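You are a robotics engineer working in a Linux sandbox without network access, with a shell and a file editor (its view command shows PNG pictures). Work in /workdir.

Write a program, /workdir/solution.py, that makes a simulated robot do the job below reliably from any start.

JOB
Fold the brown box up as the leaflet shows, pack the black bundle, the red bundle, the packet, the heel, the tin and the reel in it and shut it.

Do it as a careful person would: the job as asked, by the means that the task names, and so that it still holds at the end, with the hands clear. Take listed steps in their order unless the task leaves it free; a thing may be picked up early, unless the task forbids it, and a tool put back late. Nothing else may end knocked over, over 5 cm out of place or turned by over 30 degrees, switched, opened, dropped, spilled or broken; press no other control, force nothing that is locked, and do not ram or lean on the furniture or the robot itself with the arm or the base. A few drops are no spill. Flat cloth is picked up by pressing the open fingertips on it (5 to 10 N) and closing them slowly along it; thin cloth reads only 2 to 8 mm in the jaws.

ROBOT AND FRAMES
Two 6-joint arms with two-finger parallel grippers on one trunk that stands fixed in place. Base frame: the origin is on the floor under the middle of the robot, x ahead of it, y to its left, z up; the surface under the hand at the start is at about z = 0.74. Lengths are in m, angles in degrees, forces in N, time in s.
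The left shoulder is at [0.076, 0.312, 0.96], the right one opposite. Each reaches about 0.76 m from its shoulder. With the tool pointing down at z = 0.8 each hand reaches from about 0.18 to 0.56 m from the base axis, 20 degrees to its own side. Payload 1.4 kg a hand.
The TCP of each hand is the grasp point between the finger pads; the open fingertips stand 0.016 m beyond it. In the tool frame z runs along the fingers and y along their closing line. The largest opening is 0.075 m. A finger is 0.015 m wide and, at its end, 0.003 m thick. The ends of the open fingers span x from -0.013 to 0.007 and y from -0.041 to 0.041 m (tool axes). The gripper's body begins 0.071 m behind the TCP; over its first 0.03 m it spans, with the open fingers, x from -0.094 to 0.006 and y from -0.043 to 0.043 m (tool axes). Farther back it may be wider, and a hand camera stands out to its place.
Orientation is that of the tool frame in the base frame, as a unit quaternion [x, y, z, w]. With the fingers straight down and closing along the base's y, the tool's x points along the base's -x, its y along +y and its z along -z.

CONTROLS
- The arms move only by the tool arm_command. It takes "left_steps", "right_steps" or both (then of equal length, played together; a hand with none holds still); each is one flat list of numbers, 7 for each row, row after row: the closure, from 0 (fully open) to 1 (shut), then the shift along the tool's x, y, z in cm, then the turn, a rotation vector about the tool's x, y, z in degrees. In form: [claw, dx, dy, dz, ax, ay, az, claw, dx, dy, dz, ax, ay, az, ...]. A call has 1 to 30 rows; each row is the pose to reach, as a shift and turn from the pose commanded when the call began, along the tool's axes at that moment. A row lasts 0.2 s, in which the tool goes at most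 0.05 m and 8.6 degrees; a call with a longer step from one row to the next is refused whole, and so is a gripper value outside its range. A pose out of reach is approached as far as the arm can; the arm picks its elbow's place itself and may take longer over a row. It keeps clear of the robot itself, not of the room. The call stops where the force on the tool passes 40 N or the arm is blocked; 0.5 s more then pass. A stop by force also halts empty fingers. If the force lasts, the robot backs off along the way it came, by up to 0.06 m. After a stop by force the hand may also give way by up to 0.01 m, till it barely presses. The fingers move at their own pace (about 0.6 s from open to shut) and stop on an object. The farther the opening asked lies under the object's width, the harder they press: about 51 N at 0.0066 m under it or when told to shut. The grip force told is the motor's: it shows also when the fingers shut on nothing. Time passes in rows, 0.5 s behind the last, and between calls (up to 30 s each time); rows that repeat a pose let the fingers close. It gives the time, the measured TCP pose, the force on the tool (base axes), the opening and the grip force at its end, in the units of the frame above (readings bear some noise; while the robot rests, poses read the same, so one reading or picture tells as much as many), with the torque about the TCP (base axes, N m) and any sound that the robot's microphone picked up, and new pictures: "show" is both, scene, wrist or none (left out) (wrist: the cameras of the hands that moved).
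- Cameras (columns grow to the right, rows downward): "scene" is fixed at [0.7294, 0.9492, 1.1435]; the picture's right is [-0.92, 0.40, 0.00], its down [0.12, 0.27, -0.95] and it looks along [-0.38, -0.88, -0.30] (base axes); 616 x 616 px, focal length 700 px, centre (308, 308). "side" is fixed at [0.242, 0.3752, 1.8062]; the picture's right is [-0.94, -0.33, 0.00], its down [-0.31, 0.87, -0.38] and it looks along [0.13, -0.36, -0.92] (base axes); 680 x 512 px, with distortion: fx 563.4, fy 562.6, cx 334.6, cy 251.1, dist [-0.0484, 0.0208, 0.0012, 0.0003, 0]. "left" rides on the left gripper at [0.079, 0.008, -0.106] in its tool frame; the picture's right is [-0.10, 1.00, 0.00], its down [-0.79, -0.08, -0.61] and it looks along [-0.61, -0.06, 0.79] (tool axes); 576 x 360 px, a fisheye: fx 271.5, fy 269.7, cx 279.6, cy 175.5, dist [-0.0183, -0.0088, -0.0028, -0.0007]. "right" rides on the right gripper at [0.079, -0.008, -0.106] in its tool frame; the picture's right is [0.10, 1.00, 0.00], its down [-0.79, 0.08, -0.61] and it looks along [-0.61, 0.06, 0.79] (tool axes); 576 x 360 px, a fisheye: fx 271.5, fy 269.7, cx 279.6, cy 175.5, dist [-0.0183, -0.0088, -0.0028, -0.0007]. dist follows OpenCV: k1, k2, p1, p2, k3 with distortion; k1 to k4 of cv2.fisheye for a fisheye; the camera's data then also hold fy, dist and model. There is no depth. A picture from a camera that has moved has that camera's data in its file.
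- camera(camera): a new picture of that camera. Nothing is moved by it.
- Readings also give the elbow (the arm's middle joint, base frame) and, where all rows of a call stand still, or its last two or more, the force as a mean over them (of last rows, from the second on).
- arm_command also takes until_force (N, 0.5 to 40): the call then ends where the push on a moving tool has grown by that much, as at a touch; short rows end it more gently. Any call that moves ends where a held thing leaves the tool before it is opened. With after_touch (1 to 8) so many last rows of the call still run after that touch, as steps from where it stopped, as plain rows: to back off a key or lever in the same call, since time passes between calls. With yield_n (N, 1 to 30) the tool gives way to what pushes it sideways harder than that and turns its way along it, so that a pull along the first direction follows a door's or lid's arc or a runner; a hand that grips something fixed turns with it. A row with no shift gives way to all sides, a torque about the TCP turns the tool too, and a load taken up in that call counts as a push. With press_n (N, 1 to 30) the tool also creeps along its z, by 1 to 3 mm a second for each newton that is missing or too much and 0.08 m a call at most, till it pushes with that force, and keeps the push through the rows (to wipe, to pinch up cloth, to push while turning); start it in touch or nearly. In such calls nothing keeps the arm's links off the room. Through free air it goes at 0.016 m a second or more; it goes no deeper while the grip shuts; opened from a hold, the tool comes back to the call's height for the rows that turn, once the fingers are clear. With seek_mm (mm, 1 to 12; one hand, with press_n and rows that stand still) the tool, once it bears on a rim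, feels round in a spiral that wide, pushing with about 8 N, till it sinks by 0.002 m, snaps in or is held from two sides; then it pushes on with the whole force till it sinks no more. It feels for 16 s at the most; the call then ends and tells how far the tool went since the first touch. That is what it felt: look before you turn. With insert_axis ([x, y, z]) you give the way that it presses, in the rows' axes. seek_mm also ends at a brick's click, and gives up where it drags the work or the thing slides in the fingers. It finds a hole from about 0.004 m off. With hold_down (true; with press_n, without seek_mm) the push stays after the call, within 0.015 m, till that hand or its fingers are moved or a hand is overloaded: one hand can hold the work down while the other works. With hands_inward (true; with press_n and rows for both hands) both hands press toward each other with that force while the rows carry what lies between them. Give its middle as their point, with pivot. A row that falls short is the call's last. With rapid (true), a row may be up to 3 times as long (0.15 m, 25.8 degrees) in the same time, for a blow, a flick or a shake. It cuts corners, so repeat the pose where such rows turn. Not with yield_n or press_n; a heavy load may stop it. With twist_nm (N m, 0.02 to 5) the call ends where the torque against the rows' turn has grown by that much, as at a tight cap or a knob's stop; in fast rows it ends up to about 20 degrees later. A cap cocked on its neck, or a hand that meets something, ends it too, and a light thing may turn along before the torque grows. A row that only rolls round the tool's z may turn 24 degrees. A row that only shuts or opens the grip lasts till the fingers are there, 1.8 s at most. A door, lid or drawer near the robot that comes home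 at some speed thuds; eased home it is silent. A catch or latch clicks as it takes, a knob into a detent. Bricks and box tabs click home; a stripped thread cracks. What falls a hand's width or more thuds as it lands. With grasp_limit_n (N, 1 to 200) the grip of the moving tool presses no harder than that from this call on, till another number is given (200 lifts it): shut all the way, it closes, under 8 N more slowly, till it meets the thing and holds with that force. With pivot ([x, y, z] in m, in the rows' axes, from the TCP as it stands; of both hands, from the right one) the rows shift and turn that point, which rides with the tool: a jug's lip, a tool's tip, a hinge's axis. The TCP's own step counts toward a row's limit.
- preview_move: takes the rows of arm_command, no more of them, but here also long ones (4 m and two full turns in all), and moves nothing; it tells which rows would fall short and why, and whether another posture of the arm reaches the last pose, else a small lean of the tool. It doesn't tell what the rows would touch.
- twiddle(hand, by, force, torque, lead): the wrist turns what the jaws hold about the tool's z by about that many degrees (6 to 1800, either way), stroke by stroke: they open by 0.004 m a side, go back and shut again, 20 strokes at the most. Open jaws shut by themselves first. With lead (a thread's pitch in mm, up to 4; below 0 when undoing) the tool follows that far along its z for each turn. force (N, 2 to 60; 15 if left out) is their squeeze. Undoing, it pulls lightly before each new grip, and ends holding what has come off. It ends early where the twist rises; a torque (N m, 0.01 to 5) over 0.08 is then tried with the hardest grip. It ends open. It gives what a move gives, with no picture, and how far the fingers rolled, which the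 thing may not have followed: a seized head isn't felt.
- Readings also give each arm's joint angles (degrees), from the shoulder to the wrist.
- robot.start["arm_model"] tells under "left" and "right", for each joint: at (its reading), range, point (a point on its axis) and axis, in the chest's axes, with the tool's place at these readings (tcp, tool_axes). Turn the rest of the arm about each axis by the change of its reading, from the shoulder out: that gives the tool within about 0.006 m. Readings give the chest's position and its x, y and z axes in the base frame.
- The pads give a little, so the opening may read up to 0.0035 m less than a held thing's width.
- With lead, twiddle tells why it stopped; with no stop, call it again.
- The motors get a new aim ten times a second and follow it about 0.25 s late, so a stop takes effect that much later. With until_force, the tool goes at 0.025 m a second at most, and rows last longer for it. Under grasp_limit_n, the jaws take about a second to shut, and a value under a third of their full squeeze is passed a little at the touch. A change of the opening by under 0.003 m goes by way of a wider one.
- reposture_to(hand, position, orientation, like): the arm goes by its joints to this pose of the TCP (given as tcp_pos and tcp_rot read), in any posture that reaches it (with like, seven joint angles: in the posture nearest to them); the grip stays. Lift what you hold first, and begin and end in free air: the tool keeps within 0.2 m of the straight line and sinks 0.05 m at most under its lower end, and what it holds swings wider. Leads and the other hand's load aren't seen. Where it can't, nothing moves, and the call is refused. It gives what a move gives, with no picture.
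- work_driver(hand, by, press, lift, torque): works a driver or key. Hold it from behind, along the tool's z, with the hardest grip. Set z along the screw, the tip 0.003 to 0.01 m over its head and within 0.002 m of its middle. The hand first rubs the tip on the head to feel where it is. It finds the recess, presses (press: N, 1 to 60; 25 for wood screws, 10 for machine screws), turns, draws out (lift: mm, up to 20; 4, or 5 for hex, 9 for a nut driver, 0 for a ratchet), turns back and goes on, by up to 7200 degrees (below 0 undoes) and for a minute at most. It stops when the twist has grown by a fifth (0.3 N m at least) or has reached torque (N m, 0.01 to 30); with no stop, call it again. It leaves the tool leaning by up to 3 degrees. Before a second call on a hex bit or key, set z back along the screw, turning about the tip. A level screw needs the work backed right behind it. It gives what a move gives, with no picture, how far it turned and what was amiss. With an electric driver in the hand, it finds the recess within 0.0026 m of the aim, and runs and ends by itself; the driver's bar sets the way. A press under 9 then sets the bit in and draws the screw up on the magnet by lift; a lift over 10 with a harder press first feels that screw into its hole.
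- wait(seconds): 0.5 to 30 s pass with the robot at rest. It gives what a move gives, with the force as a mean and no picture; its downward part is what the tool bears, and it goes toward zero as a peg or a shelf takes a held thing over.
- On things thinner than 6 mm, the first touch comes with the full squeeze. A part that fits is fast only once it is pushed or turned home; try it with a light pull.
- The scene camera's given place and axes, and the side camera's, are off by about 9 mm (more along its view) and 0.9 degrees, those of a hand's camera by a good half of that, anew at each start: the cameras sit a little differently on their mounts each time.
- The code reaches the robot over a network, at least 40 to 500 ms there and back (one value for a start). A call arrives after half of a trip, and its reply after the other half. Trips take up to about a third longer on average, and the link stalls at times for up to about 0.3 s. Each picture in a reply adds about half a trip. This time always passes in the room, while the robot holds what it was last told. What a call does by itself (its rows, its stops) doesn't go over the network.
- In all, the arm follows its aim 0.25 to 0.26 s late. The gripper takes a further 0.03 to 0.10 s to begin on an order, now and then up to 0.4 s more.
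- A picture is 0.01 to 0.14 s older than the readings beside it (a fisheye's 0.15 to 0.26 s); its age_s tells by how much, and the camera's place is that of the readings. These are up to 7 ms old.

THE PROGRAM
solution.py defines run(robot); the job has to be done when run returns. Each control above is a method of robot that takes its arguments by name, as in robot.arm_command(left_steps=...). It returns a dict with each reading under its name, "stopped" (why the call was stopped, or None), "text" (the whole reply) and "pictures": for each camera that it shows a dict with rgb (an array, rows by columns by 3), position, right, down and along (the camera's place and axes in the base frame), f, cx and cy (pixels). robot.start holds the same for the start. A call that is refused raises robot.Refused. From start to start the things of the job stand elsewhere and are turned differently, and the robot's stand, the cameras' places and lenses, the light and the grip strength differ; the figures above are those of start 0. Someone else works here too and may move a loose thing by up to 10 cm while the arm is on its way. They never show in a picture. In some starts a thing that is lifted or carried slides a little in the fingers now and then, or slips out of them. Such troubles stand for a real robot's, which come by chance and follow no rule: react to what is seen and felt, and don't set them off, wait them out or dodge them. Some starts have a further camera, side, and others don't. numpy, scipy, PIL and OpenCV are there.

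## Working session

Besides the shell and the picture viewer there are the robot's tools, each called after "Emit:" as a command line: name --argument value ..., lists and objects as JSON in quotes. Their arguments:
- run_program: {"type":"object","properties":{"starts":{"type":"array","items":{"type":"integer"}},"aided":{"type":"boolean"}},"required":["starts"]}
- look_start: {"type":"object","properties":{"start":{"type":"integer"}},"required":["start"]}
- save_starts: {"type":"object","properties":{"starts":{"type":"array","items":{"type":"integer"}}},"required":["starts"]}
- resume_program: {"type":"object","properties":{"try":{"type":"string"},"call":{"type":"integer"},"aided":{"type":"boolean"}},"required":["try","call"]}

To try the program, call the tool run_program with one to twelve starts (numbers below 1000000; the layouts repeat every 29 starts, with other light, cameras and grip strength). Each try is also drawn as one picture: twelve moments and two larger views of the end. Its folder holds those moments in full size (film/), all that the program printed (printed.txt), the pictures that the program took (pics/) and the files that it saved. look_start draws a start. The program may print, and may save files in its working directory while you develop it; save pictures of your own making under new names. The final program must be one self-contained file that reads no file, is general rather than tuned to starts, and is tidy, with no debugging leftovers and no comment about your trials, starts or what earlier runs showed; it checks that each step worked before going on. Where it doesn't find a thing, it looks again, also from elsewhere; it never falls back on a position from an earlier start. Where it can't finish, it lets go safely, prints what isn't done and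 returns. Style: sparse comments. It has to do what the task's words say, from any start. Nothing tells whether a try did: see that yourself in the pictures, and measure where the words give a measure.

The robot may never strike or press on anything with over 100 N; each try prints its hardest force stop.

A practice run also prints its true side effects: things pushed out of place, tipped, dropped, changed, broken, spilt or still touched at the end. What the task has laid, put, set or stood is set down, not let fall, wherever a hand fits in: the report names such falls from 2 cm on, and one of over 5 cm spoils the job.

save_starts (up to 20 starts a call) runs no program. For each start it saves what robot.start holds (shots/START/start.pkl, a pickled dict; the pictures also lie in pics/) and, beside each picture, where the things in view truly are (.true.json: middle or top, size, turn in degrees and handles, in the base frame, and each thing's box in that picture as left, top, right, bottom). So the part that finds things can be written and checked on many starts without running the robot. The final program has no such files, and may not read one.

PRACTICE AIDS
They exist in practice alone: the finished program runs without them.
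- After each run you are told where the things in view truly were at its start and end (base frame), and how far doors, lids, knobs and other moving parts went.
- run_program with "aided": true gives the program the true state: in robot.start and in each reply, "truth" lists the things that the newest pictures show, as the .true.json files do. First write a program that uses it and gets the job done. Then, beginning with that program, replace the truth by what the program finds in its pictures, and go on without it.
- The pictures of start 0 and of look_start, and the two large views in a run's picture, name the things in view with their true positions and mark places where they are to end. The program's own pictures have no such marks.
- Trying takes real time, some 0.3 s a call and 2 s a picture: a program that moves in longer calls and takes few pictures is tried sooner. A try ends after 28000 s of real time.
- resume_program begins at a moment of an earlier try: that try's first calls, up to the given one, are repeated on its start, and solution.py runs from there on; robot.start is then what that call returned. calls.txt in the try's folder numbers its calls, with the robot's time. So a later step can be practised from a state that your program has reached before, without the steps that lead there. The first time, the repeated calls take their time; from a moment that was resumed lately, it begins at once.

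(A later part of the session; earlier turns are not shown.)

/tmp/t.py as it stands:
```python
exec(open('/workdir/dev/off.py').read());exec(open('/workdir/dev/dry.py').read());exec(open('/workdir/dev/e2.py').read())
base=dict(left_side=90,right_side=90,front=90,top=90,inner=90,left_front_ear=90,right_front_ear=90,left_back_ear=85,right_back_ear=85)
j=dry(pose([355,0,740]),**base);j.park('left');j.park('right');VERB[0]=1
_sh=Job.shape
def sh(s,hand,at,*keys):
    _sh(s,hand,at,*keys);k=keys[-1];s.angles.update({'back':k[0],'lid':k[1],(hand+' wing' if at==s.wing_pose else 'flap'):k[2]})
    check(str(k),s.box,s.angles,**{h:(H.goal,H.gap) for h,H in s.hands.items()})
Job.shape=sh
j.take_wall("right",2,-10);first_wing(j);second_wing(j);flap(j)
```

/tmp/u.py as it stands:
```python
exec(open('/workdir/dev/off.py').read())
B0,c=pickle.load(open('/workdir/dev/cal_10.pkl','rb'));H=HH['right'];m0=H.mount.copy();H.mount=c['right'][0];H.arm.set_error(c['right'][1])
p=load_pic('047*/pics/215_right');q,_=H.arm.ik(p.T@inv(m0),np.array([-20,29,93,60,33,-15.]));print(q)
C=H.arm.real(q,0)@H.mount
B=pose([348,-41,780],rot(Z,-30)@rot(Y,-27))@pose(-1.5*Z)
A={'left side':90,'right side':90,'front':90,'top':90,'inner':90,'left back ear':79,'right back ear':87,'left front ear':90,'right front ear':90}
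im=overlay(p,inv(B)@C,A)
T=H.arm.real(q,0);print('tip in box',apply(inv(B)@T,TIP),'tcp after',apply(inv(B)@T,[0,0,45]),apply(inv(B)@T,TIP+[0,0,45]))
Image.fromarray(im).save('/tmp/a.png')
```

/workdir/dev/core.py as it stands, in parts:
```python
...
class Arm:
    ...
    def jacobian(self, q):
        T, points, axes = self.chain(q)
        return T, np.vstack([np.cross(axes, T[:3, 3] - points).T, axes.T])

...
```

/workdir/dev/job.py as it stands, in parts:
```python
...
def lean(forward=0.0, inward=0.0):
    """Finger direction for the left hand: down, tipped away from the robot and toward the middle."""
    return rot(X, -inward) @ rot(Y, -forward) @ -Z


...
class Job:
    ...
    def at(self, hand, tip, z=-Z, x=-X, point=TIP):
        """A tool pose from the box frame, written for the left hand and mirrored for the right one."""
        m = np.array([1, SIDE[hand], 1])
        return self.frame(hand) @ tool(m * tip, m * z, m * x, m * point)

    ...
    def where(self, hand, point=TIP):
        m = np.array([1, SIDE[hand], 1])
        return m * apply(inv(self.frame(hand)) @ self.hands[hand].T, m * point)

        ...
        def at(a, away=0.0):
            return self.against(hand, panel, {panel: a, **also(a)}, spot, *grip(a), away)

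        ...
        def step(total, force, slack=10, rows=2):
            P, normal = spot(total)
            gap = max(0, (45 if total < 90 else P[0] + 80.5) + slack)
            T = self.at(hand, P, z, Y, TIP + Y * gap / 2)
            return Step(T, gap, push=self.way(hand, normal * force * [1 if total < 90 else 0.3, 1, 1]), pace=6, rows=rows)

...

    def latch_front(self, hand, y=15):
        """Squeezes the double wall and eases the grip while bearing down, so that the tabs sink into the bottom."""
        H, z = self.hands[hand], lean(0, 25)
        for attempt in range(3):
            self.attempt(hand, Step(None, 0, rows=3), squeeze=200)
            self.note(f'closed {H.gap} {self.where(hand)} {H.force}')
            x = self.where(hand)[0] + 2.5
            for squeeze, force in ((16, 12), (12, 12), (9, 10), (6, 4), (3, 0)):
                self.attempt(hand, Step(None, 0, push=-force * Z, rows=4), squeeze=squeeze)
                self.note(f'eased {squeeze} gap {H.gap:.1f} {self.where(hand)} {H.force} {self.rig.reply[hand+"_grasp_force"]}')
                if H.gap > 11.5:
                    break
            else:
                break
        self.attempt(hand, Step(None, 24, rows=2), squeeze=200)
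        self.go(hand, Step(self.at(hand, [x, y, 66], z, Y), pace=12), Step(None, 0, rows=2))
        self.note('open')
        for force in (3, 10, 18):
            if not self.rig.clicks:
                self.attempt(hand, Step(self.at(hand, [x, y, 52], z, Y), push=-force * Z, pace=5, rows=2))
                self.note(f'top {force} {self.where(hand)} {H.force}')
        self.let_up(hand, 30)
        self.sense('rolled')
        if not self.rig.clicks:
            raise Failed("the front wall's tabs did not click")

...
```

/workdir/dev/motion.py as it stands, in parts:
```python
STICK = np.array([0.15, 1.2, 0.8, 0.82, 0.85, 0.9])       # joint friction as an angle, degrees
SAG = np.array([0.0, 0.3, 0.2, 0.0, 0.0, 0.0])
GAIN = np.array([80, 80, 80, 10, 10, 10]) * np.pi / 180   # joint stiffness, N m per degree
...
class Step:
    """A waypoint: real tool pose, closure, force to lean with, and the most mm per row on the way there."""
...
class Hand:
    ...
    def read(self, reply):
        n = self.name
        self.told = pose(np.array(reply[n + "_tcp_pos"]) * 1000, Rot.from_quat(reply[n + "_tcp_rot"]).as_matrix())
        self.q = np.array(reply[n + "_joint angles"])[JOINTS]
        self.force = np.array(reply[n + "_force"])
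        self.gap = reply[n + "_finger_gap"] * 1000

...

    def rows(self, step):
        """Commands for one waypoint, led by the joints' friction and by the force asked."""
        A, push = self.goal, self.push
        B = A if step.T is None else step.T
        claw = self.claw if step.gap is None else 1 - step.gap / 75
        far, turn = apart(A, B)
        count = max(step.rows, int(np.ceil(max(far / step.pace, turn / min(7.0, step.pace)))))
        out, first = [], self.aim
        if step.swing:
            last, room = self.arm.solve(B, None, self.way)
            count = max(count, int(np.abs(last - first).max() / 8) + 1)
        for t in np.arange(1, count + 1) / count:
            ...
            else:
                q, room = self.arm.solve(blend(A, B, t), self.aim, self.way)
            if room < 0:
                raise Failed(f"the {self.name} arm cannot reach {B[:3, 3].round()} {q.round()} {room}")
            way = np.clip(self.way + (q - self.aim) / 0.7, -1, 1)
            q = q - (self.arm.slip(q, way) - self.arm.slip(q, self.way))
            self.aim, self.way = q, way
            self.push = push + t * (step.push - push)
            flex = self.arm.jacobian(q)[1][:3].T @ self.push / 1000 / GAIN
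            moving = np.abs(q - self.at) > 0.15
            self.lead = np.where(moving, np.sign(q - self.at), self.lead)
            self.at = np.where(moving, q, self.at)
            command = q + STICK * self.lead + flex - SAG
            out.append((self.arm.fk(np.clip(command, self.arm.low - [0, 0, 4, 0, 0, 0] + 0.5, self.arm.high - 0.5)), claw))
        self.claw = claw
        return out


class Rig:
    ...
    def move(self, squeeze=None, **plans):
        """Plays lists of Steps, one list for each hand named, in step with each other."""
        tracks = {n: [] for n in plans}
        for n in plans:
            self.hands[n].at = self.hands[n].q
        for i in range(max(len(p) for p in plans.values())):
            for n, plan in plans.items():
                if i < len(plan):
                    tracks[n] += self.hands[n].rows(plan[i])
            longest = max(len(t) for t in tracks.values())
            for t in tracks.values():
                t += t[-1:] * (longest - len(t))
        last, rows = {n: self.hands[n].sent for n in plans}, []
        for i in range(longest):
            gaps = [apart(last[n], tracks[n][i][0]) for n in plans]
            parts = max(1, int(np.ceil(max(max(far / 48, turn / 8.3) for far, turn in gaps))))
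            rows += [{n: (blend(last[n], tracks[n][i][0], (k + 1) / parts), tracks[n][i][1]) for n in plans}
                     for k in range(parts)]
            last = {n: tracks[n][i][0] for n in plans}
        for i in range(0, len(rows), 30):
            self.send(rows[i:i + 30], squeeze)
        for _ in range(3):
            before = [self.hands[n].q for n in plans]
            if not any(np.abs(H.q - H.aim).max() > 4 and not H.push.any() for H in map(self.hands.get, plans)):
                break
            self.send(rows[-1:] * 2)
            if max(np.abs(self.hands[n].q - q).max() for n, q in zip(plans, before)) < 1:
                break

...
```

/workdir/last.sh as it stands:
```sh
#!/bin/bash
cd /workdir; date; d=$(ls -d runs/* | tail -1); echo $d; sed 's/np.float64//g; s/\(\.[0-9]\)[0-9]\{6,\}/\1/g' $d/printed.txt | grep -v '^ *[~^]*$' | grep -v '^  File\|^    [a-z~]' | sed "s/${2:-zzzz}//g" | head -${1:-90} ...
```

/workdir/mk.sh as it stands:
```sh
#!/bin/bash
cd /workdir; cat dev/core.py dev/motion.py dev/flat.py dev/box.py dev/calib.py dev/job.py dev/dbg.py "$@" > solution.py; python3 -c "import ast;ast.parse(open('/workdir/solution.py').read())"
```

Emit:
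resume_program --try "runs/042_start10" --call 142 --aided true

```text
start 10: the program crashed; ended at 308 s after 16 calls; force stops 0; side effects: fb box right side is still touched; picture: runs/049_start10/film.png
truly, at the start (base frame, m): brown box middle [0.392, 0.04, 0.741], turned -90.0 degrees; black bundle middle [0.257, 0.29, 0.75], turned 21.0 degrees; brown box inside top [0.393, 0.04, 0.743], turned -90.0 degrees; red bundle middle [0.434, -0.251, 0.75], turned -116.0 degrees; packet middle [0.478, 0.25, 0.751], turned 163.0 degrees; heel middle [0.68, -0.226, 0.751], turned 73.0 degrees; tin middle [0.585, -0.205, 0.75], turned -2.0 degrees; reel middle [0.565, 0.24, 0.755], turned 147.0 degrees; yellow duster middle [0.373, -0.577, 0.74]; pink sock middle [0.64, -0.682, 0.743]; brown box left front ear middle [0.287, 0.172, 0.741], turned to -0.0 degrees (shut 90.0, open 0.0); brown box left side middle [0.392, 0.171, 0.741], turned to 0.0 degrees (shut 90.0, open 0.0)
truly, at the end (base frame, m): brown box middle [0.361, -0.011, 0.741], turned -94.0 degrees; black bundle middle [0.257, 0.29, 0.75], turned 21.0 degrees; brown box inside top [0.362, -0.011, 0.743], turned -94.0 degrees; red bundle middle [0.434, -0.251, 0.75], turned -116.0 degrees; packet middle [0.478, 0.25, 0.751], turned 163.0 degrees; heel middle [0.68, -0.226, 0.751], turned 73.0 degrees; tin middle [0.585, -0.205, 0.75], turned -2.0 degrees; reel middle [0.565, 0.24, 0.755], turned 147.0 degrees; brown box right side middle [0.353, -0.116, 0.766], turned to 91.3 degrees (shut 90.0, open 0.0); brown box inner wall middle [0.276, -0.005, 0.792], turned to 61.6 degrees (shut 90.0, open 0.0); brown box wall top middle [0.252, -0.003, 0.783], turned to 52.4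 degrees (shut 90.0, open 0.0); brown box right back ear middle [0.432, -0.095, 0.765], turned to 87.0 degrees (shut 90.0, open 0.0); brown box front wall middle [0.266, -0.004, 0.761], turned to 51.5 degrees (shut 90.0, open 0.0); brown box right front ear middle [0.279, -0.082, 0.765], turned to 88.3 degrees (shut 90.0, open 0.0); brown box left front ear middle [0.288, 0.075, 0.768], turned to 83.5 degrees (shut 90.0, open 0.0); brown box left side middle [0.369, 0.098, 0.766], turned to 85.1 degrees (shut 90.0, open 0.0)
truly, parts that move: brown box left front ear turns from 90 (shut) to 0 (open) degrees: -0 at the start, -0 to 83.5 on the way, 83.5 at the end; brown box left side turns from 90 (shut) to 0 (open) degrees: 0 at the start, 0 to 90.3 on the way, 85.1 at the end; brown box right side turns from 90 (shut) to 0 (open) degrees: 91.2 at the start, 91.2 to 91.6 on the way, 91.3 at the end; brown box right back ear turns from 90 (shut) to 0 (open) degrees: 87 at the start, 87 to 87 on the way, 87 at the end; brown box inner wall turns from 90 (shut) to 0 (open) degrees: 107.3 at the start, 60.8 to 110 on the way, 61.6 at the end; brown box wall top turns from 90 (shut) to 0 (open) degrees: 70 at the start, 52 to 70.8 on the way, 52.4 at the end; brown box front wall turns from 90 (shut) to 0 (open) degrees: 89.7 at the start, 51.5 to 90 on the way, 51.5 at the end; brown box back wall turns from 90 (shut) to 0 (open) degrees: 0.3 at the start, 0.3 to 0.5 on the way, 0.5 at the end
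=110.0 fwall=90.0 walltop=70.2 Rbear=87.0 Lside=88.4 bwall=0.3 Lbear=78.6
#148 eased 16 gap 8.7 [-77.3  17.2  12.3] [ 1.9 -2.7 -0.3] 18.3 [0.361, -0.011, 0.742] -94.0 0 Rside=91.5 innerwall=109.8 fwall=90.0 walltop=70.3 Rbear=87.0 Lside=88.3 bwall=0.4 Lbear=78.6
#149 eased 12 gap 9.5 [-77.   17.2  12.3] [ 1.9 -3.9 -0.6] 13.4 [0.361, -0.011, 0.742] -94.0 0 Rside=91.5 innerwall=109.6 fwall=90.0 walltop=70.5 Rbear=87.0 Lside=88.3 bwall=0.3 Lbear=78.6
#150 eased 9 gap 9.5 [-77.2  17.5  12.2] [ 1.2 -2.7  0.4] 13.1 [0.361, -0.011, 0.742] -94.0 0 Rside=91.5 innerwall=109.5 fwall=89.9 walltop=70.6 Rbear=87.0 Lside=88.3 bwall=0.3 Lbear=78.6
#151 eased 6 gap 9.5 [-75.3  16.4  13.3] [-0.3 -0.7 -0.6] 8.0 [0.361, -0.011, 0.742] -94.0 0 Rside=91.6 innerwall=109.4 fwall=89.9 walltop=70.7 Rbear=87.0 Lside=88.4 bwall=0.4 Lbear=78.6
   OFF 152 left 23 mm 3.6 deg [ 50.1  28.5 120.8  10.   72.6 -42.9] [0.5 0.6 0.1]
#152 eased 3 gap 9.5 [-74.6  15.8  14. ] [0.5 0.6 0.1] 5.6 [0.361, -0.011, 0.742] -94.0 0 Rside=91.6 innerwall=109.3 fwall=89.9 walltop=70.8 Rbear=87.0 Lside=88.4 bwall=0.4 Lbear=78.6
#154 open [0.361, -0.011, 0.741] -94.0 0 Rside=91.2 innerwall=60.8 walltop=52.0 fwall=52.6 Rbear=87.0 Lside=84.5 bwall=0.4 Lbear=78.6
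#155 top 3 [-71.4  18.7  52.7] [-0.4  0.8  7.7] [0.361, -0.011, 0.741] -94.0 0 Rside=91.2 innerwall=65.8 walltop=55.2 fwall=55.4 Rbear=87.0 Lside=90.2 bwall=0.4 Lbear=78.6
#156 top 10 [-73.2  16.7  52.3] [-1.1  3.3 12.8] [0.361, -0.011, 0.741] -94.0 0 Rside=91.2 innerwall=65.9 walltop=55.2 fwall=55.5 Rbear=87.0 Lside=90.2 bwall=0.4 Lbear=78.6
#157 top 18 [-74.8  17.4  51.3] [-0.4  2.4 19.8] [0.361, -0.011, 0.741] -94.0 0 Rside=91.2 innerwall=65.9 walltop=55.2 fwall=55.5 Rbear=87.0 Lside=90.3 bwall=0.4 Lbear=78.6
#158 rolled [0.361, -0.011, 0.741] -94.0 0 Rside=91.3 innerwall=61.6 walltop=52.4 Rbear=87.0 fwall=51.5 Lside=85.1 bwall=0.5 Lbear=78.6
Traceback (most recent call last):
  File "solution.py", line 1040, in run
    j.latch_front('left');first_wing(j);j.save('f');second_wing(j);j.save('g');flap(j);j.park('left');j.sense('',('scene','side'));j.save('h')
    ~~~~~~~~~~~~~^^^^^^^^
  File "solution.py", line 868, in latch_front
    raise Failed("the front wall's tabs did not click")
<run_path>.Failed: the front wall's tabs did not click
```

```bash
cd /workdir && ./last.sh 90 ' \([LR]side\|[LR]bear\|[LR]fear\)=[0-9.]*'
```

```text
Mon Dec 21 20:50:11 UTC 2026
runs/049_start10
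restore mismatch left [-1.8 -3.8  3.8 -3.6 -5.  -0.3] ((7.3), (6.2))
#143  [0.36, -0.011, 0.741] -94.0 0 innerwall=107.3 walltop=70.0 fwall=89.7 bwall=0.3
#147 closed 8.6 [-74.8  16.1  13.7] [ 0.1 -1.5 -0.4] [0.361, -0.011, 0.742] -94.0 0 innerwall=110.0 fwall=90.0 walltop=70.2 bwall=0.3
#148 eased 16 gap 8.7 [-77.3  17.2  12.3] [ 1.9 -2.7 -0.3] 18.3 [0.361, -0.011, 0.742] -94.0 0 innerwall=109.8 fwall=90.0 walltop=70.3 bwall=0.4
#149 eased 12 gap 9.5 [-77.   17.2  12.3] [ 1.9 -3.9 -0.6] 13.4 [0.361, -0.011, 0.742] -94.0 0 innerwall=109.6 fwall=90.0 walltop=70.5 bwall=0.3
#150 eased 9 gap 9.5 [-77.2  17.5  12.2] [ 1.2 -2.7  0.4] 13.1 [0.361, -0.011, 0.742] -94.0 0 innerwall=109.5 fwall=89.9 walltop=70.6 bwall=0.3
#151 eased 6 gap 9.5 [-75.3  16.4  13.3] [-0.3 -0.7 -0.6] 8.0 [0.361, -0.011, 0.742] -94.0 0 innerwall=109.4 fwall=89.9 walltop=70.7 bwall=0.4
   OFF 152 left 23 mm 3.6 deg [ 50.1  28.5 120.8  10.   72.6 -42.9] [0.5 0.6 0.1]
#152 eased 3 gap 9.5 [-74.6  15.8  14. ] [0.5 0.6 0.1] 5.6 [0.361, -0.011, 0.742] -94.0 0 innerwall=109.3 fwall=89.9 walltop=70.8 bwall=0.4
#154 open [0.361, -0.011, 0.741] -94.0 0 innerwall=60.8 walltop=52.0 fwall=52.6 bwall=0.4
#155 top 3 [-71.4  18.7  52.7] [-0.4  0.8  7.7] [0.361, -0.011, 0.741] -94.0 0 innerwall=65.8 walltop=55.2 fwall=55.4 bwall=0.4
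#156 top 10 [-73.2  16.7  52.3] [-1.1  3.3 12.8] [0.361, -0.011, 0.741] -94.0 0 innerwall=65.9 walltop=55.2 fwall=55.5 bwall=0.4
#157 top 18 [-74.8  17.4  51.3] [-0.4  2.4 19.8] [0.361, -0.011, 0.741] -94.0 0 innerwall=65.9 walltop=55.2 fwall=55.5 bwall=0.4
#158 rolled [0.361, -0.011, 0.741] -94.0 0 innerwall=61.6 walltop=52.4 fwall=51.5 bwall=0.5
Traceback (most recent call last):
<run_path>.Failed: the front wall's tabs did not click
```

```bash
cd /workdir && python3 - <<'E'
s=open('dev/motion.py').read()
s=s.replace("""            flex = self.arm.jacobian(q)[1][:3].T @ self.push / 1000 / GAIN
            moving = np.abs(q - self.at) > 0.15
            self.lead = np.where(moving, np.sign(q - self.at), self.lead)
            self.at = np.where(moving, q, self.at)
            command = q + STICK * self.lead + flex - SAG
""","""            q = q + self.flex(q)
            moving = np.abs(q - self.at) > 0.15
            self.lead = np.where(moving, np.sign(q - self.at), self.lead)
            self.at = np.where(moving, q, self.at)
            command = q + STICK * self.lead - SAG
""")
s=s.replace("""    def rows(self, step):""","""    def flex(self, q):
        return self.arm.jacobian(q)[1][:3].T @ self.push / 1000 / GAIN

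    def rows(self, step):""")
s=s.replace("""        for n in plans:
            self.hands[n].at = self.hands[n].q
""","""        for H in map(self.hands.get, plans):
            H.at = H.q + H.flex(H.q)
""")
open('dev/motion.py','w').write(s)
E
./mk.sh dev/e2.py; python3 /tmp/t.py 2>&1| tail -1 | cut -c1-100
```

```text
(36, 24, 78) | L room 50 tip-flap -1 finger-flap 0 | R room 29 tip-front -1 tip-top -1 tip-inner -1 
```

Emit:
resume_program --try "runs/042_start10" --call 142 --aided true

```text
start 10: the program crashed; ended at 309 s after 16 calls; force stops 0; side effects: fb box right side is still touched; picture: runs/050_start10/film.png
truly, at the start (base frame, m): brown box middle [0.392, 0.04, 0.741], turned -90.0 degrees; black bundle middle [0.257, 0.29, 0.75], turned 21.0 degrees; brown box inside top [0.393, 0.04, 0.743], turned -90.0 degrees; red bundle middle [0.434, -0.251, 0.75], turned -116.0 degrees; packet middle [0.478, 0.25, 0.751], turned 163.0 degrees; heel middle [0.68, -0.226, 0.751], turned 73.0 degrees; tin middle [0.585, -0.205, 0.75], turned -2.0 degrees; reel middle [0.565, 0.24, 0.755], turned 147.0 degrees; yellow duster middle [0.373, -0.577, 0.74]; pink sock middle [0.64, -0.682, 0.743]; brown box left front ear middle [0.287, 0.172, 0.741], turned to -0.0 degrees (shut 90.0, open 0.0); brown box left side middle [0.392, 0.171, 0.741], turned to 0.0 degrees (shut 90.0, open 0.0)
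truly, at the end (base frame, m): brown box middle [0.36, -0.011, 0.741], turned -94.0 degrees; black bundle middle [0.257, 0.29, 0.75], turned 21.0 degrees; brown box inside top [0.362, -0.011, 0.743], turned -94.0 degrees; red bundle middle [0.434, -0.251, 0.75], turned -116.0 degrees; packet middle [0.478, 0.25, 0.751], turned 163.0 degrees; heel middle [0.68, -0.226, 0.751], turned 73.0 degrees; tin middle [0.585, -0.205, 0.75], turned -2.0 degrees; reel middle [0.565, 0.24, 0.755], turned 147.0 degrees; brown box right side middle [0.353, -0.117, 0.766], turned to 91.3 degrees (shut 90.0, open 0.0); brown box inner wall middle [0.276, -0.005, 0.792], turned to 62.1 degrees (shut 90.0, open 0.0); brown box wall top middle [0.252, -0.004, 0.783], turned to 52.3 degrees (shut 90.0, open 0.0); brown box right back ear middle [0.432, -0.095, 0.765], turned to 87.0 degrees (shut 90.0, open 0.0); brown box front wall middle [0.266, -0.005, 0.761], turned to 51.7 degrees (shut 90.0, open 0.0); brown box right front ear middle [0.278, -0.083, 0.765], turned to 88.3 degrees (shut 90.0, open 0.0); brown box left front ear middle [0.287, 0.073, 0.768], turned to 83.7 degrees (shut 90.0, open 0.0); brown box left side middle [0.368, 0.097, 0.766], turned to 85.4 degrees (shut 90.0, open 0.0)
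truly, parts that move: brown box left front ear turns from 90 (shut) to 0 (open) degrees: -0 at the start, -0 to 83.7 on the way, 83.7 at the end; brown box left side turns from 90 (shut) to 0 (open) degrees: 0 at the start, 0 to 90.3 on the way, 85.4 at the end; brown box right side turns from 90 (shut) to 0 (open) degrees: 91.2 at the start, 91.2 to 91.4 on the way, 91.3 at the end; brown box right back ear turns from 90 (shut) to 0 (open) degrees: 87 at the start, 87 to 87 on the way, 87 at the end; brown box inner wall turns from 90 (shut) to 0 (open) degrees: 107.3 at the start, 60.9 to 112.7 on the way, 62.1 at the end; brown box wall top turns from 90 (shut) to 0 (open) degrees: 70 at the start, 51.7 to 71.2 on the way, 52.3 at the end; brown box front wall turns from 90 (shut) to 0 (open) degrees: 89.7 at the start, 51.7 to 90.1 on the way, 51.7 at the end; brown box back wall turns from 90 (shut) to 0 (open) degrees: 0.3 at the start, 0.3 to 0.5 on the way, 0.5 at the end
wall=112.7 fwall=90.1 walltop=67.3 Rbear=87.0 Lside=88.2 bwall=0.4 Lbear=78.6
#148 eased 16 gap 8.7 [-78.7  17.6  10.5] [ 0.6 -2.6 11.7] 18.6 [0.36, -0.011, 0.741] -94.0 0 Rside=91.2 innerwall=111.5 fwall=90.1 walltop=68.4 Rbear=87.0 Lside=88.2 bwall=0.4 Lbear=78.6
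#149 eased 12 gap 9.3 [-77.1  17.2  11.7] [ 0.3 -3.   3. ] 13.2 [0.36, -0.011, 0.741] -94.0 0 Rside=91.2 innerwall=109.4 fwall=89.9 walltop=70.7 Rbear=87.0 Lside=88.3 bwall=0.4 Lbear=78.6
#150 eased 9 gap 9.3 [-76.7  15.8  12.1] [ 0.  -2.4  0.3] 12.8 [0.36, -0.011, 0.741] -94.0 0 Rside=91.2 innerwall=109.4 fwall=89.9 walltop=70.7 Rbear=87.0 Lside=88.4 bwall=0.4 Lbear=78.6
#151 eased 6 gap 9.6 [-75.4  15.1  13.3] [-1.  -0.5 -0.6] 8.3 [0.36, -0.011, 0.742] -94.0 0 Rside=91.3 innerwall=109.2 fwall=89.9 walltop=70.8 Rbear=87.0 Lside=88.4 bwall=0.4 Lbear=78.6
   OFF 152 left 23 mm 3.8 deg [ 50.1  28.6 120.9   9.8  72.4 -43.2] [-0.6 -0.9 -0.1]
#152 eased 3 gap 9.7 [-75.   15.5  13.3] [-0.6 -0.9 -0.1] 6.4 [0.36, -0.011, 0.742] -94.0 0 Rside=91.4 innerwall=109.2 fwall=89.9 walltop=70.8 Rbear=87.0 Lside=88.4 bwall=0.4 Lbear=78.6
#154 open [0.36, -0.011, 0.741] -94.0 0 Rside=91.2 innerwall=60.9 walltop=51.7 fwall=52.8 Rbear=87.0 Lside=84.4 bwall=0.5 Lbear=78.6
#155 top 3 [-72.1  17.8  53.2] [-0.3  0.7  6.9] [0.36, -0.011, 0.741] -94.0 0 Rside=91.2 innerwall=66.1 walltop=54.9 fwall=55.6 Rbear=87.0 Lside=90.1 bwall=0.5 Lbear=78.6
#156 top 10 [-73.8  18.1  52.1] [-0.2  0.6 13.3] [0.36, -0.011, 0.741] -94.0 0 Rside=91.2 innerwall=66.1 walltop=54.9 fwall=55.6 Rbear=87.0 Lside=90.2 bwall=0.5 Lbear=78.6
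#157 top 18 [-75.6  19.9  50.3] [-0.5  0.4 21.3] [0.36, -0.011, 0.741] -94.0 0 Rside=91.2 innerwall=66.2 walltop=54.9 fwall=55.7 Rbear=87.0 Lside=90.3 bwall=0.5 Lbear=78.6
#158 rolled [0.36, -0.011, 0.741] -94.0 0 Rside=91.3 innerwall=62.1 walltop=52.3 Rbear=87.0 fwall=51.7 Lside=85.4 bwall=0.5 Lbear=78.6
Traceback (most recent call last):
  File "solution.py", line 1043, in run
    j.latch_front('left');first_wing(j);j.save('f');second_wing(j);j.save('g');flap(j);j.park('left');j.sense('',('scene','side'));j.save('h')
    ~~~~~~~~~~~~~^^^^^^^^
  File "solution.py", line 871, in latch_front
    raise Failed("the front wall's tabs did not click")
<run_path>.Failed: the front wall's tabs did not click
```

```bash
cd /workdir && ./last.sh 90 ' \([LR]side\|[LR]bear\|[LR]fear\)=[0-9.]*'
```

```text
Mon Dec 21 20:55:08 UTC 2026
runs/050_start10
restore mismatch left [-1.8 -3.8  3.8 -3.6 -5.  -0.3] ((7.3), (6.2))
#143  [0.36, -0.011, 0.741] -94.0 0 innerwall=107.3 walltop=70.0 fwall=89.7 bwall=0.3
#147 closed 8.6 [-75.6  15.4  13.2] [ 0.8 -2.5 -0.4] [0.36, -0.012, 0.742] -94.0 0 innerwall=112.7 fwall=90.1 walltop=67.3 bwall=0.4
#148 eased 16 gap 8.7 [-78.7  17.6  10.5] [ 0.6 -2.6 11.7] 18.6 [0.36, -0.011, 0.741] -94.0 0 innerwall=111.5 fwall=90.1 walltop=68.4 bwall=0.4
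#149 eased 12 gap 9.3 [-77.1  17.2  11.7] [ 0.3 -3.   3. ] 13.2 [0.36, -0.011, 0.741] -94.0 0 innerwall=109.4 fwall=89.9 walltop=70.7 bwall=0.4
#150 eased 9 gap 9.3 [-76.7  15.8  12.1] [ 0.  -2.4  0.3] 12.8 [0.36, -0.011, 0.741] -94.0 0 innerwall=109.4 fwall=89.9 walltop=70.7 bwall=0.4
#151 eased 6 gap 9.6 [-75.4  15.1  13.3] [-1.  -0.5 -0.6] 8.3 [0.36, -0.011, 0.742] -94.0 0 innerwall=109.2 fwall=89.9 walltop=70.8 bwall=0.4
   OFF 152 left 23 mm 3.8 deg [ 50.1  28.6 120.9   9.8  72.4 -43.2] [-0.6 -0.9 -0.1]
#152 eased 3 gap 9.7 [-75.   15.5  13.3] [-0.6 -0.9 -0.1] 6.4 [0.36, -0.011, 0.742] -94.0 0 innerwall=109.2 fwall=89.9 walltop=70.8 bwall=0.4
#154 open [0.36, -0.011, 0.741] -94.0 0 innerwall=60.9 walltop=51.7 fwall=52.8 bwall=0.5
#155 top 3 [-72.1  17.8  53.2] [-0.3  0.7  6.9] [0.36, -0.011, 0.741] -94.0 0 innerwall=66.1 walltop=54.9 fwall=55.6 bwall=0.5
#156 top 10 [-73.8  18.1  52.1] [-0.2  0.6 13.3] [0.36, -0.011, 0.741] -94.0 0 innerwall=66.1 walltop=54.9 fwall=55.6 bwall=0.5
#157 top 18 [-75.6  19.9  50.3] [-0.5  0.4 21.3] [0.36, -0.011, 0.741] -94.0 0 innerwall=66.2 walltop=54.9 fwall=55.7 bwall=0.5
#158 rolled [0.36, -0.011, 0.741] -94.0 0 innerwall=62.1 walltop=52.3 fwall=51.7 bwall=0.5
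Traceback (most recent call last):
<run_path>.Failed: the front wall's tabs did not click
```

```bash
cd /workdir && python3 - <<'E'
s=open('dev/motion.py').read()
s=s.replace("""        A, push = self.goal, self.push
""","""        if step.T is None and step.push.any() and not self.moved:
            self.aim = self.q
        self.moved = True
        A, push = self.goal, self.push
""")
s=s.replace("            H.at = H.q + H.flex(H.q)\n","            H.at, H.moved = H.q + H.flex(H.q), False\n")
open('dev/motion.py','w').write(s)
s=open('dev/job.py').read()
a=s.index("    def latch_front(self");b=s.index("        self.attempt(hand, Step(None, 24, rows=2), squeeze=200)")
s=s[:a]+'''    def latch_front(self, hand, y=15):
        """Squeezes the double wall and wipes it downward, so that the tabs sink into the bottom."""
        H, z = self.hands[hand], lean(0, 25)
        x = self.where(hand)[0]
        for attempt in range(3):
            self.attempt(hand, Step(self.at(hand, [x, y, 18], z, Y), 17, pace=6), Step(None, 0, rows=3), squeeze=200)
            self.note(f'closed {H.gap} {self.where(hand)} {H.force}')
            x = self.where(hand)[0]
            for force in (10, 18, 26):
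                self.attempt(hand, Step(None, 0, push=-force * Z, rows=3), squeeze=10)
                self.note(f'wipe {force} gap {H.gap:.1f} {self.where(hand)} {H.force} {self.rig.reply[hand+"_grasp_force"]}')
                if self.rig.clicks or self.where(hand)[2] < 10:
                    break
            self.attempt(hand, Step(None, 17, rows=3), squeeze=200)
            self.note(f'loose gap {H.gap:.1f} {self.where(hand)} {H.force} {self.rig.reply[hand+"_grasp_force"]}')
            if self.rig.reply[hand + "_grasp_force"] < 3:
                break
        x += 2.5
'''+s[b:]
s=s.replace("for force in (3, 10, 18):","for force in (3, 12, 20, 27):")
open('dev/job.py','w').write(s)
E
./mk.sh dev/e2.py; python3 /tmp/t.py 2>&1| tail -1 | cut -c1-100
```

```text
(36, 24, 78) | L room 50 tip-flap -1 finger-flap 0 | R room 29 tip-front -1 tip-top -1 tip-inner -1 
```

Emit:
resume_program --try "runs/042_start10" --call 142 --aided true

```text
start 10: the program crashed; ended at 319 s after 20 calls; force stops 0; side effects: fb box front is still touched; fb box inner is still touched; picture: runs/051_start10/film.png
truly, at the start (base frame, m): brown box middle [0.392, 0.04, 0.741], turned -90.0 degrees; black bundle middle [0.257, 0.29, 0.75], turned 21.0 degrees; brown box inside top [0.393, 0.04, 0.743], turned -90.0 degrees; red bundle middle [0.434, -0.251, 0.75], turned -116.0 degrees; packet middle [0.478, 0.25, 0.751], turned 163.0 degrees; heel middle [0.68, -0.226, 0.751], turned 73.0 degrees; tin middle [0.585, -0.205, 0.75], turned -2.0 degrees; reel middle [0.565, 0.24, 0.755], turned 147.0 degrees; yellow duster middle [0.373, -0.577, 0.74]; pink sock middle [0.64, -0.682, 0.743]; brown box left front ear middle [0.287, 0.172, 0.741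], turned to -0.0 degrees (shut 90.0, open 0.0); brown box left side middle [0.392, 0.171, 0.741], turned to 0.0 degrees (shut 90.0, open 0.0)
truly, at the end (base frame, m): brown box middle [0.364, -0.04, 0.783], turned -122.0 degrees; black bundle middle [0.257, 0.29, 0.75], turned 21.0 degrees; brown box inside top [0.365, -0.04, 0.786], turned -122.0 degrees; red bundle middle [0.434, -0.251, 0.75], turned -116.0 degrees; packet middle [0.478, 0.25, 0.751], turned 163.0 degrees; heel middle [0.68, -0.226, 0.751], turned 73.0 degrees; tin middle [0.585, -0.205, 0.75], turned -2.0 degrees; reel middle [0.565, 0.24, 0.755], turned 147.0 degrees; brown box right lid wing middle [0.455, -0.242, 0.871], turned to 0.2 degrees (shut 90.0, open 0.0); brown box inner wall middle [0.3, 0.0, 0.772], turned to 99.0 degrees (shut 90.0, open 0.0); brown box wall top middle [0.287, 0.007, 0.791], turned to 81.4 degrees (shut 90.0, open 0.0); brown box front wall middle [0.295, 0.003, 0.768], turned to 89.6 degrees (shut 90.0, open 0.0); brown box left side middle [0.41, 0.056, 0.81], turned to 88.8 degrees (shut 90.0, open 0.0); brown box lid middle [0.516, -0.138, 0.875], turned to -1.6 degrees (shut 90.0, open 0.0); brown box left back ear middle [0.456, -0.005, 0.847], turned to 78.6 degrees (shut 90.0, open 0.0); brown box right back ear middle [0.371, -0.139, 0.837], turned to 86.9 degrees (shut 90.0, open 0.0)
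truly, parts that move: brown box left front ear turns from 90 (shut) to 0 (open) degrees: -0 at the start, -0 to -0 on the way, -0 at the end; brown box left side turns from 90 (shut) to 0 (open) degrees: 0 at the start, 0 to 88.8 on the way, 88.8 at the end; brown box right side turns from 90 (shut) to 0 (open) degrees: 91.2 at the start, 91.2 to 91.4 on the way, 91.4 at the end; brown box right back ear turns from 90 (shut) to 0 (open) degrees: 87 at the start, 86.9 to 87 on the way, 86.9 at the end; brown box inner wall turns from 90 (shut) to 0 (open) degrees: 107.3 at the start, 98.8 to 112.7 on the way, 99 at the end; brown box wall top turns from 90 (shut) to 0 (open) degrees: 70 at the start, 67.3 to 81.4 on the way, 81.4 at the end; brown box front wall turns from 90 (shut) to 0 (open) degrees: 89.7 at the start, 89.5 to 90.4 on the way, 89.6 at the end; brown box back wall turns from 90 (shut) to 0 (open) degrees: 0.3 at the start, -1 to 0.5 on the way, -1 at the end
8))
#143  [0.36, -0.011, 0.741] -94.0 0 Rside=91.2 Rbear=87.0 innerwall=107.3 walltop=70.0 fwall=89.7 bwall=0.3 Lbear=78.6
#147 closed 8.5 [-76.4  14.2  13.4] [ 3.2 -4.6 -0.4] [0.36, -0.011, 0.741] -94.0 0 Rside=91.2 innerwall=112.7 fwall=90.1 walltop=67.3 Rbear=87.0 Lside=88.2 bwall=0.4 Lbear=78.6
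#148 wipe 10 gap 8.9 [-79.5  15.3  11. ] [ 1.2 -0.1  9.8] 13.0 [0.36, -0.011, 0.741] -94.0 0 Rside=91.2 innerwall=110.6 fwall=90.0 walltop=69.4 Rbear=87.0 Lside=88.3 bwall=0.4 Lbear=78.6
   SOUND 149 heard: click, click
#149 wipe 18 gap 9.3 [-82.1  18.2   2.5] [ 2.3 -3.  12.2] 10.4 [0.36, -0.011, 0.741] -94.0 0 Rside=91.2 fwall=89.6 innerwall=99.9 walltop=80.6 Rbear=87.0 Lside=88.8 bwall=0.4 Lbear=78.6
#150 loose gap 17.0 [-78.1  12.3  11.7] [ 0.5 -0.7 -1.5] 0.0 [0.36, -0.011, 0.741] -94.0 0 Rside=91.2 fwall=89.5 innerwall=98.8 walltop=80.3 Rbear=87.0 Lside=88.8 bwall=0.4 Lbear=78.6
#152 open [0.36, -0.011, 0.741] -94.0 0 Rside=91.2 walltop=80.3 innerwall=98.8 fwall=89.5 Rbear=87.0 Lside=88.8 bwall=0.4 Lbear=78.6
#153 rolled [0.36, -0.011, 0.741] -94.0 0 Rside=91.2 walltop=80.3 Rbear=87.0 innerwall=98.8 fwall=89.5 Lside=88.8 bwall=0.4 Lbear=78.6
#155 front grip 9.1 [0.36, -0.011, 0.741] -94.0 0 Rside=91.2 Rbear=87.0 innerwall=99.9 walltop=80.6 fwall=90.4 Lside=88.8 bwall=0.4 Lbear=78.6
#158  [0.36, -0.014, 0.742] -95.0 0 Rside=91.2 innerwall=99.9 walltop=80.6 fwall=90.1 Lside=88.8 Rbear=87.0 Lbear=78.6 bwall=0.5
#159 forward [0.375, -0.027, 0.769] -113.0 20 Rside=91.2 Rbear=86.9 innerwall=99.7 walltop=80.7 fwall=89.6 Lside=88.8 bwall=-1.0 Lbear=78.6
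#162 wing grip 0.0 [0.364, -0.04, 0.783] -122.0 28 innerwall=99.0 walltop=81.4 fwall=89.6 Lside=88.8 lid=-1.6 Lbear=78.6 Rbear=86.9
Traceback (most recent call last):
  File "solution.py", line 1050, in run
    j.latch_front('left');first_wing(j);j.save('f');second_wing(j);j.save('g');flap(j);j.park('left');j.sense('',('scene','side'));j.save('h')
                          ~~~~~~~~~~^^^
  File "solution.py", line 1031, in first_wing
    j.start_back('right')
    ~~~~~~~~~~~~^^^^^^^^^
  File "solution.py", line 925, in start_back
    self.take_wing(hand)
    ~~~~~~~~~~~~~~^^^^^^
  File "solution.py", line 902, in take_wing
    assert self.hands[hand].gap>1
           ^^^^^^^^^^^^^^^^^^^^^^
AssertionError
```

```bash
cd /workdir && ./last.sh 90 ' \([LR]side\|[LR]bear\|[LR]fear\)=[0-9.]*'
```

```text
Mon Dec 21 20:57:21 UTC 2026
runs/051_start10
restore mismatch left [-1.8 -3.8  3.8 -3.6 -5.  -0.3] ((7.3), (6.2))
#143  [0.36, -0.011, 0.741] -94.0 0 innerwall=107.3 walltop=70.0 fwall=89.7 bwall=0.3
#147 closed 8.5 [-76.4  14.2  13.4] [ 3.2 -4.6 -0.4] [0.36, -0.011, 0.741] -94.0 0 innerwall=112.7 fwall=90.1 walltop=67.3 bwall=0.4
#148 wipe 10 gap 8.9 [-79.5  15.3  11. ] [ 1.2 -0.1  9.8] 13.0 [0.36, -0.011, 0.741] -94.0 0 innerwall=110.6 fwall=90.0 walltop=69.4 bwall=0.4
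   SOUND 149 heard: click, click
#149 wipe 18 gap 9.3 [-82.1  18.2   2.5] [ 2.3 -3.  12.2] 10.4 [0.36, -0.011, 0.741] -94.0 0 fwall=89.6 innerwall=99.9 walltop=80.6 bwall=0.4
#150 loose gap 17.0 [-78.1  12.3  11.7] [ 0.5 -0.7 -1.5] 0.0 [0.36, -0.011, 0.741] -94.0 0 fwall=89.5 innerwall=98.8 walltop=80.3 bwall=0.4
#152 open [0.36, -0.011, 0.741] -94.0 0 walltop=80.3 innerwall=98.8 fwall=89.5 bwall=0.4
#153 rolled [0.36, -0.011, 0.741] -94.0 0 walltop=80.3 innerwall=98.8 fwall=89.5 bwall=0.4
#155 front grip 9.1 [0.36, -0.011, 0.741] -94.0 0 innerwall=99.9 walltop=80.6 fwall=90.4 bwall=0.4
#158  [0.36, -0.014, 0.742] -95.0 0 innerwall=99.9 walltop=80.6 fwall=90.1 bwall=0.5
#159 forward [0.375, -0.027, 0.769] -113.0 20 innerwall=99.7 walltop=80.7 fwall=89.6 bwall=-1.0
#162 wing grip 0.0 [0.364, -0.04, 0.783] -122.0 28 innerwall=99.0 walltop=81.4 fwall=89.6 lid=-1.6
Traceback (most recent call last):
AssertionError
```

```bash
cd /workdir
ls runs/051_start10/pics runs/051_start10/film | tr '\n' ' '; sed -i "s#047\*/pics/215_right#051*/pics/*_right#; s/\[348,-41,780\],rot(Z,-30)@rot(Y,-27)/[364,-40,783],rot(Z,-32)@rot(Y,-28)/" /tmp/u.py; python3 /tmp/u.py; python3 -c "
from PIL import Image
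import glob
a=Image.open('/tmp/a.png');b=Image.open(sorted(glob.glob('/workdir/runs/051_start10/film/*'))[-1]);print(b.size)
c=Image.new('RGB',(a.width+b.width,max(a.height,b.height)));c.paste(a,(0,0));c.paste(b,(a.width,0));c.save('/tmp/a.png')"
```

```text
runs/051_start10/film: 00_283s.png 01_283s.png 02_283s.png 03_283s.png 04_283s.png 05_300s.png 06_300s.png 07_319s.png 08_319s.png 09_319s.png 10_319s.png 11_319s.png  runs/051_start10/pics: 179_scene.json 179_scene.png 180_side.json 180_side.png 196_side.json 196_side.png 199_right.json 199_right.png [-21.9  32.   92.2  58.1  33.7 -18.4]
tip in box [ 233.1 -177.5   17. ] tcp after [ 223.5 -151.9    3.2] [ 214.9 -141.4   -2.7]
(640, 400)
```

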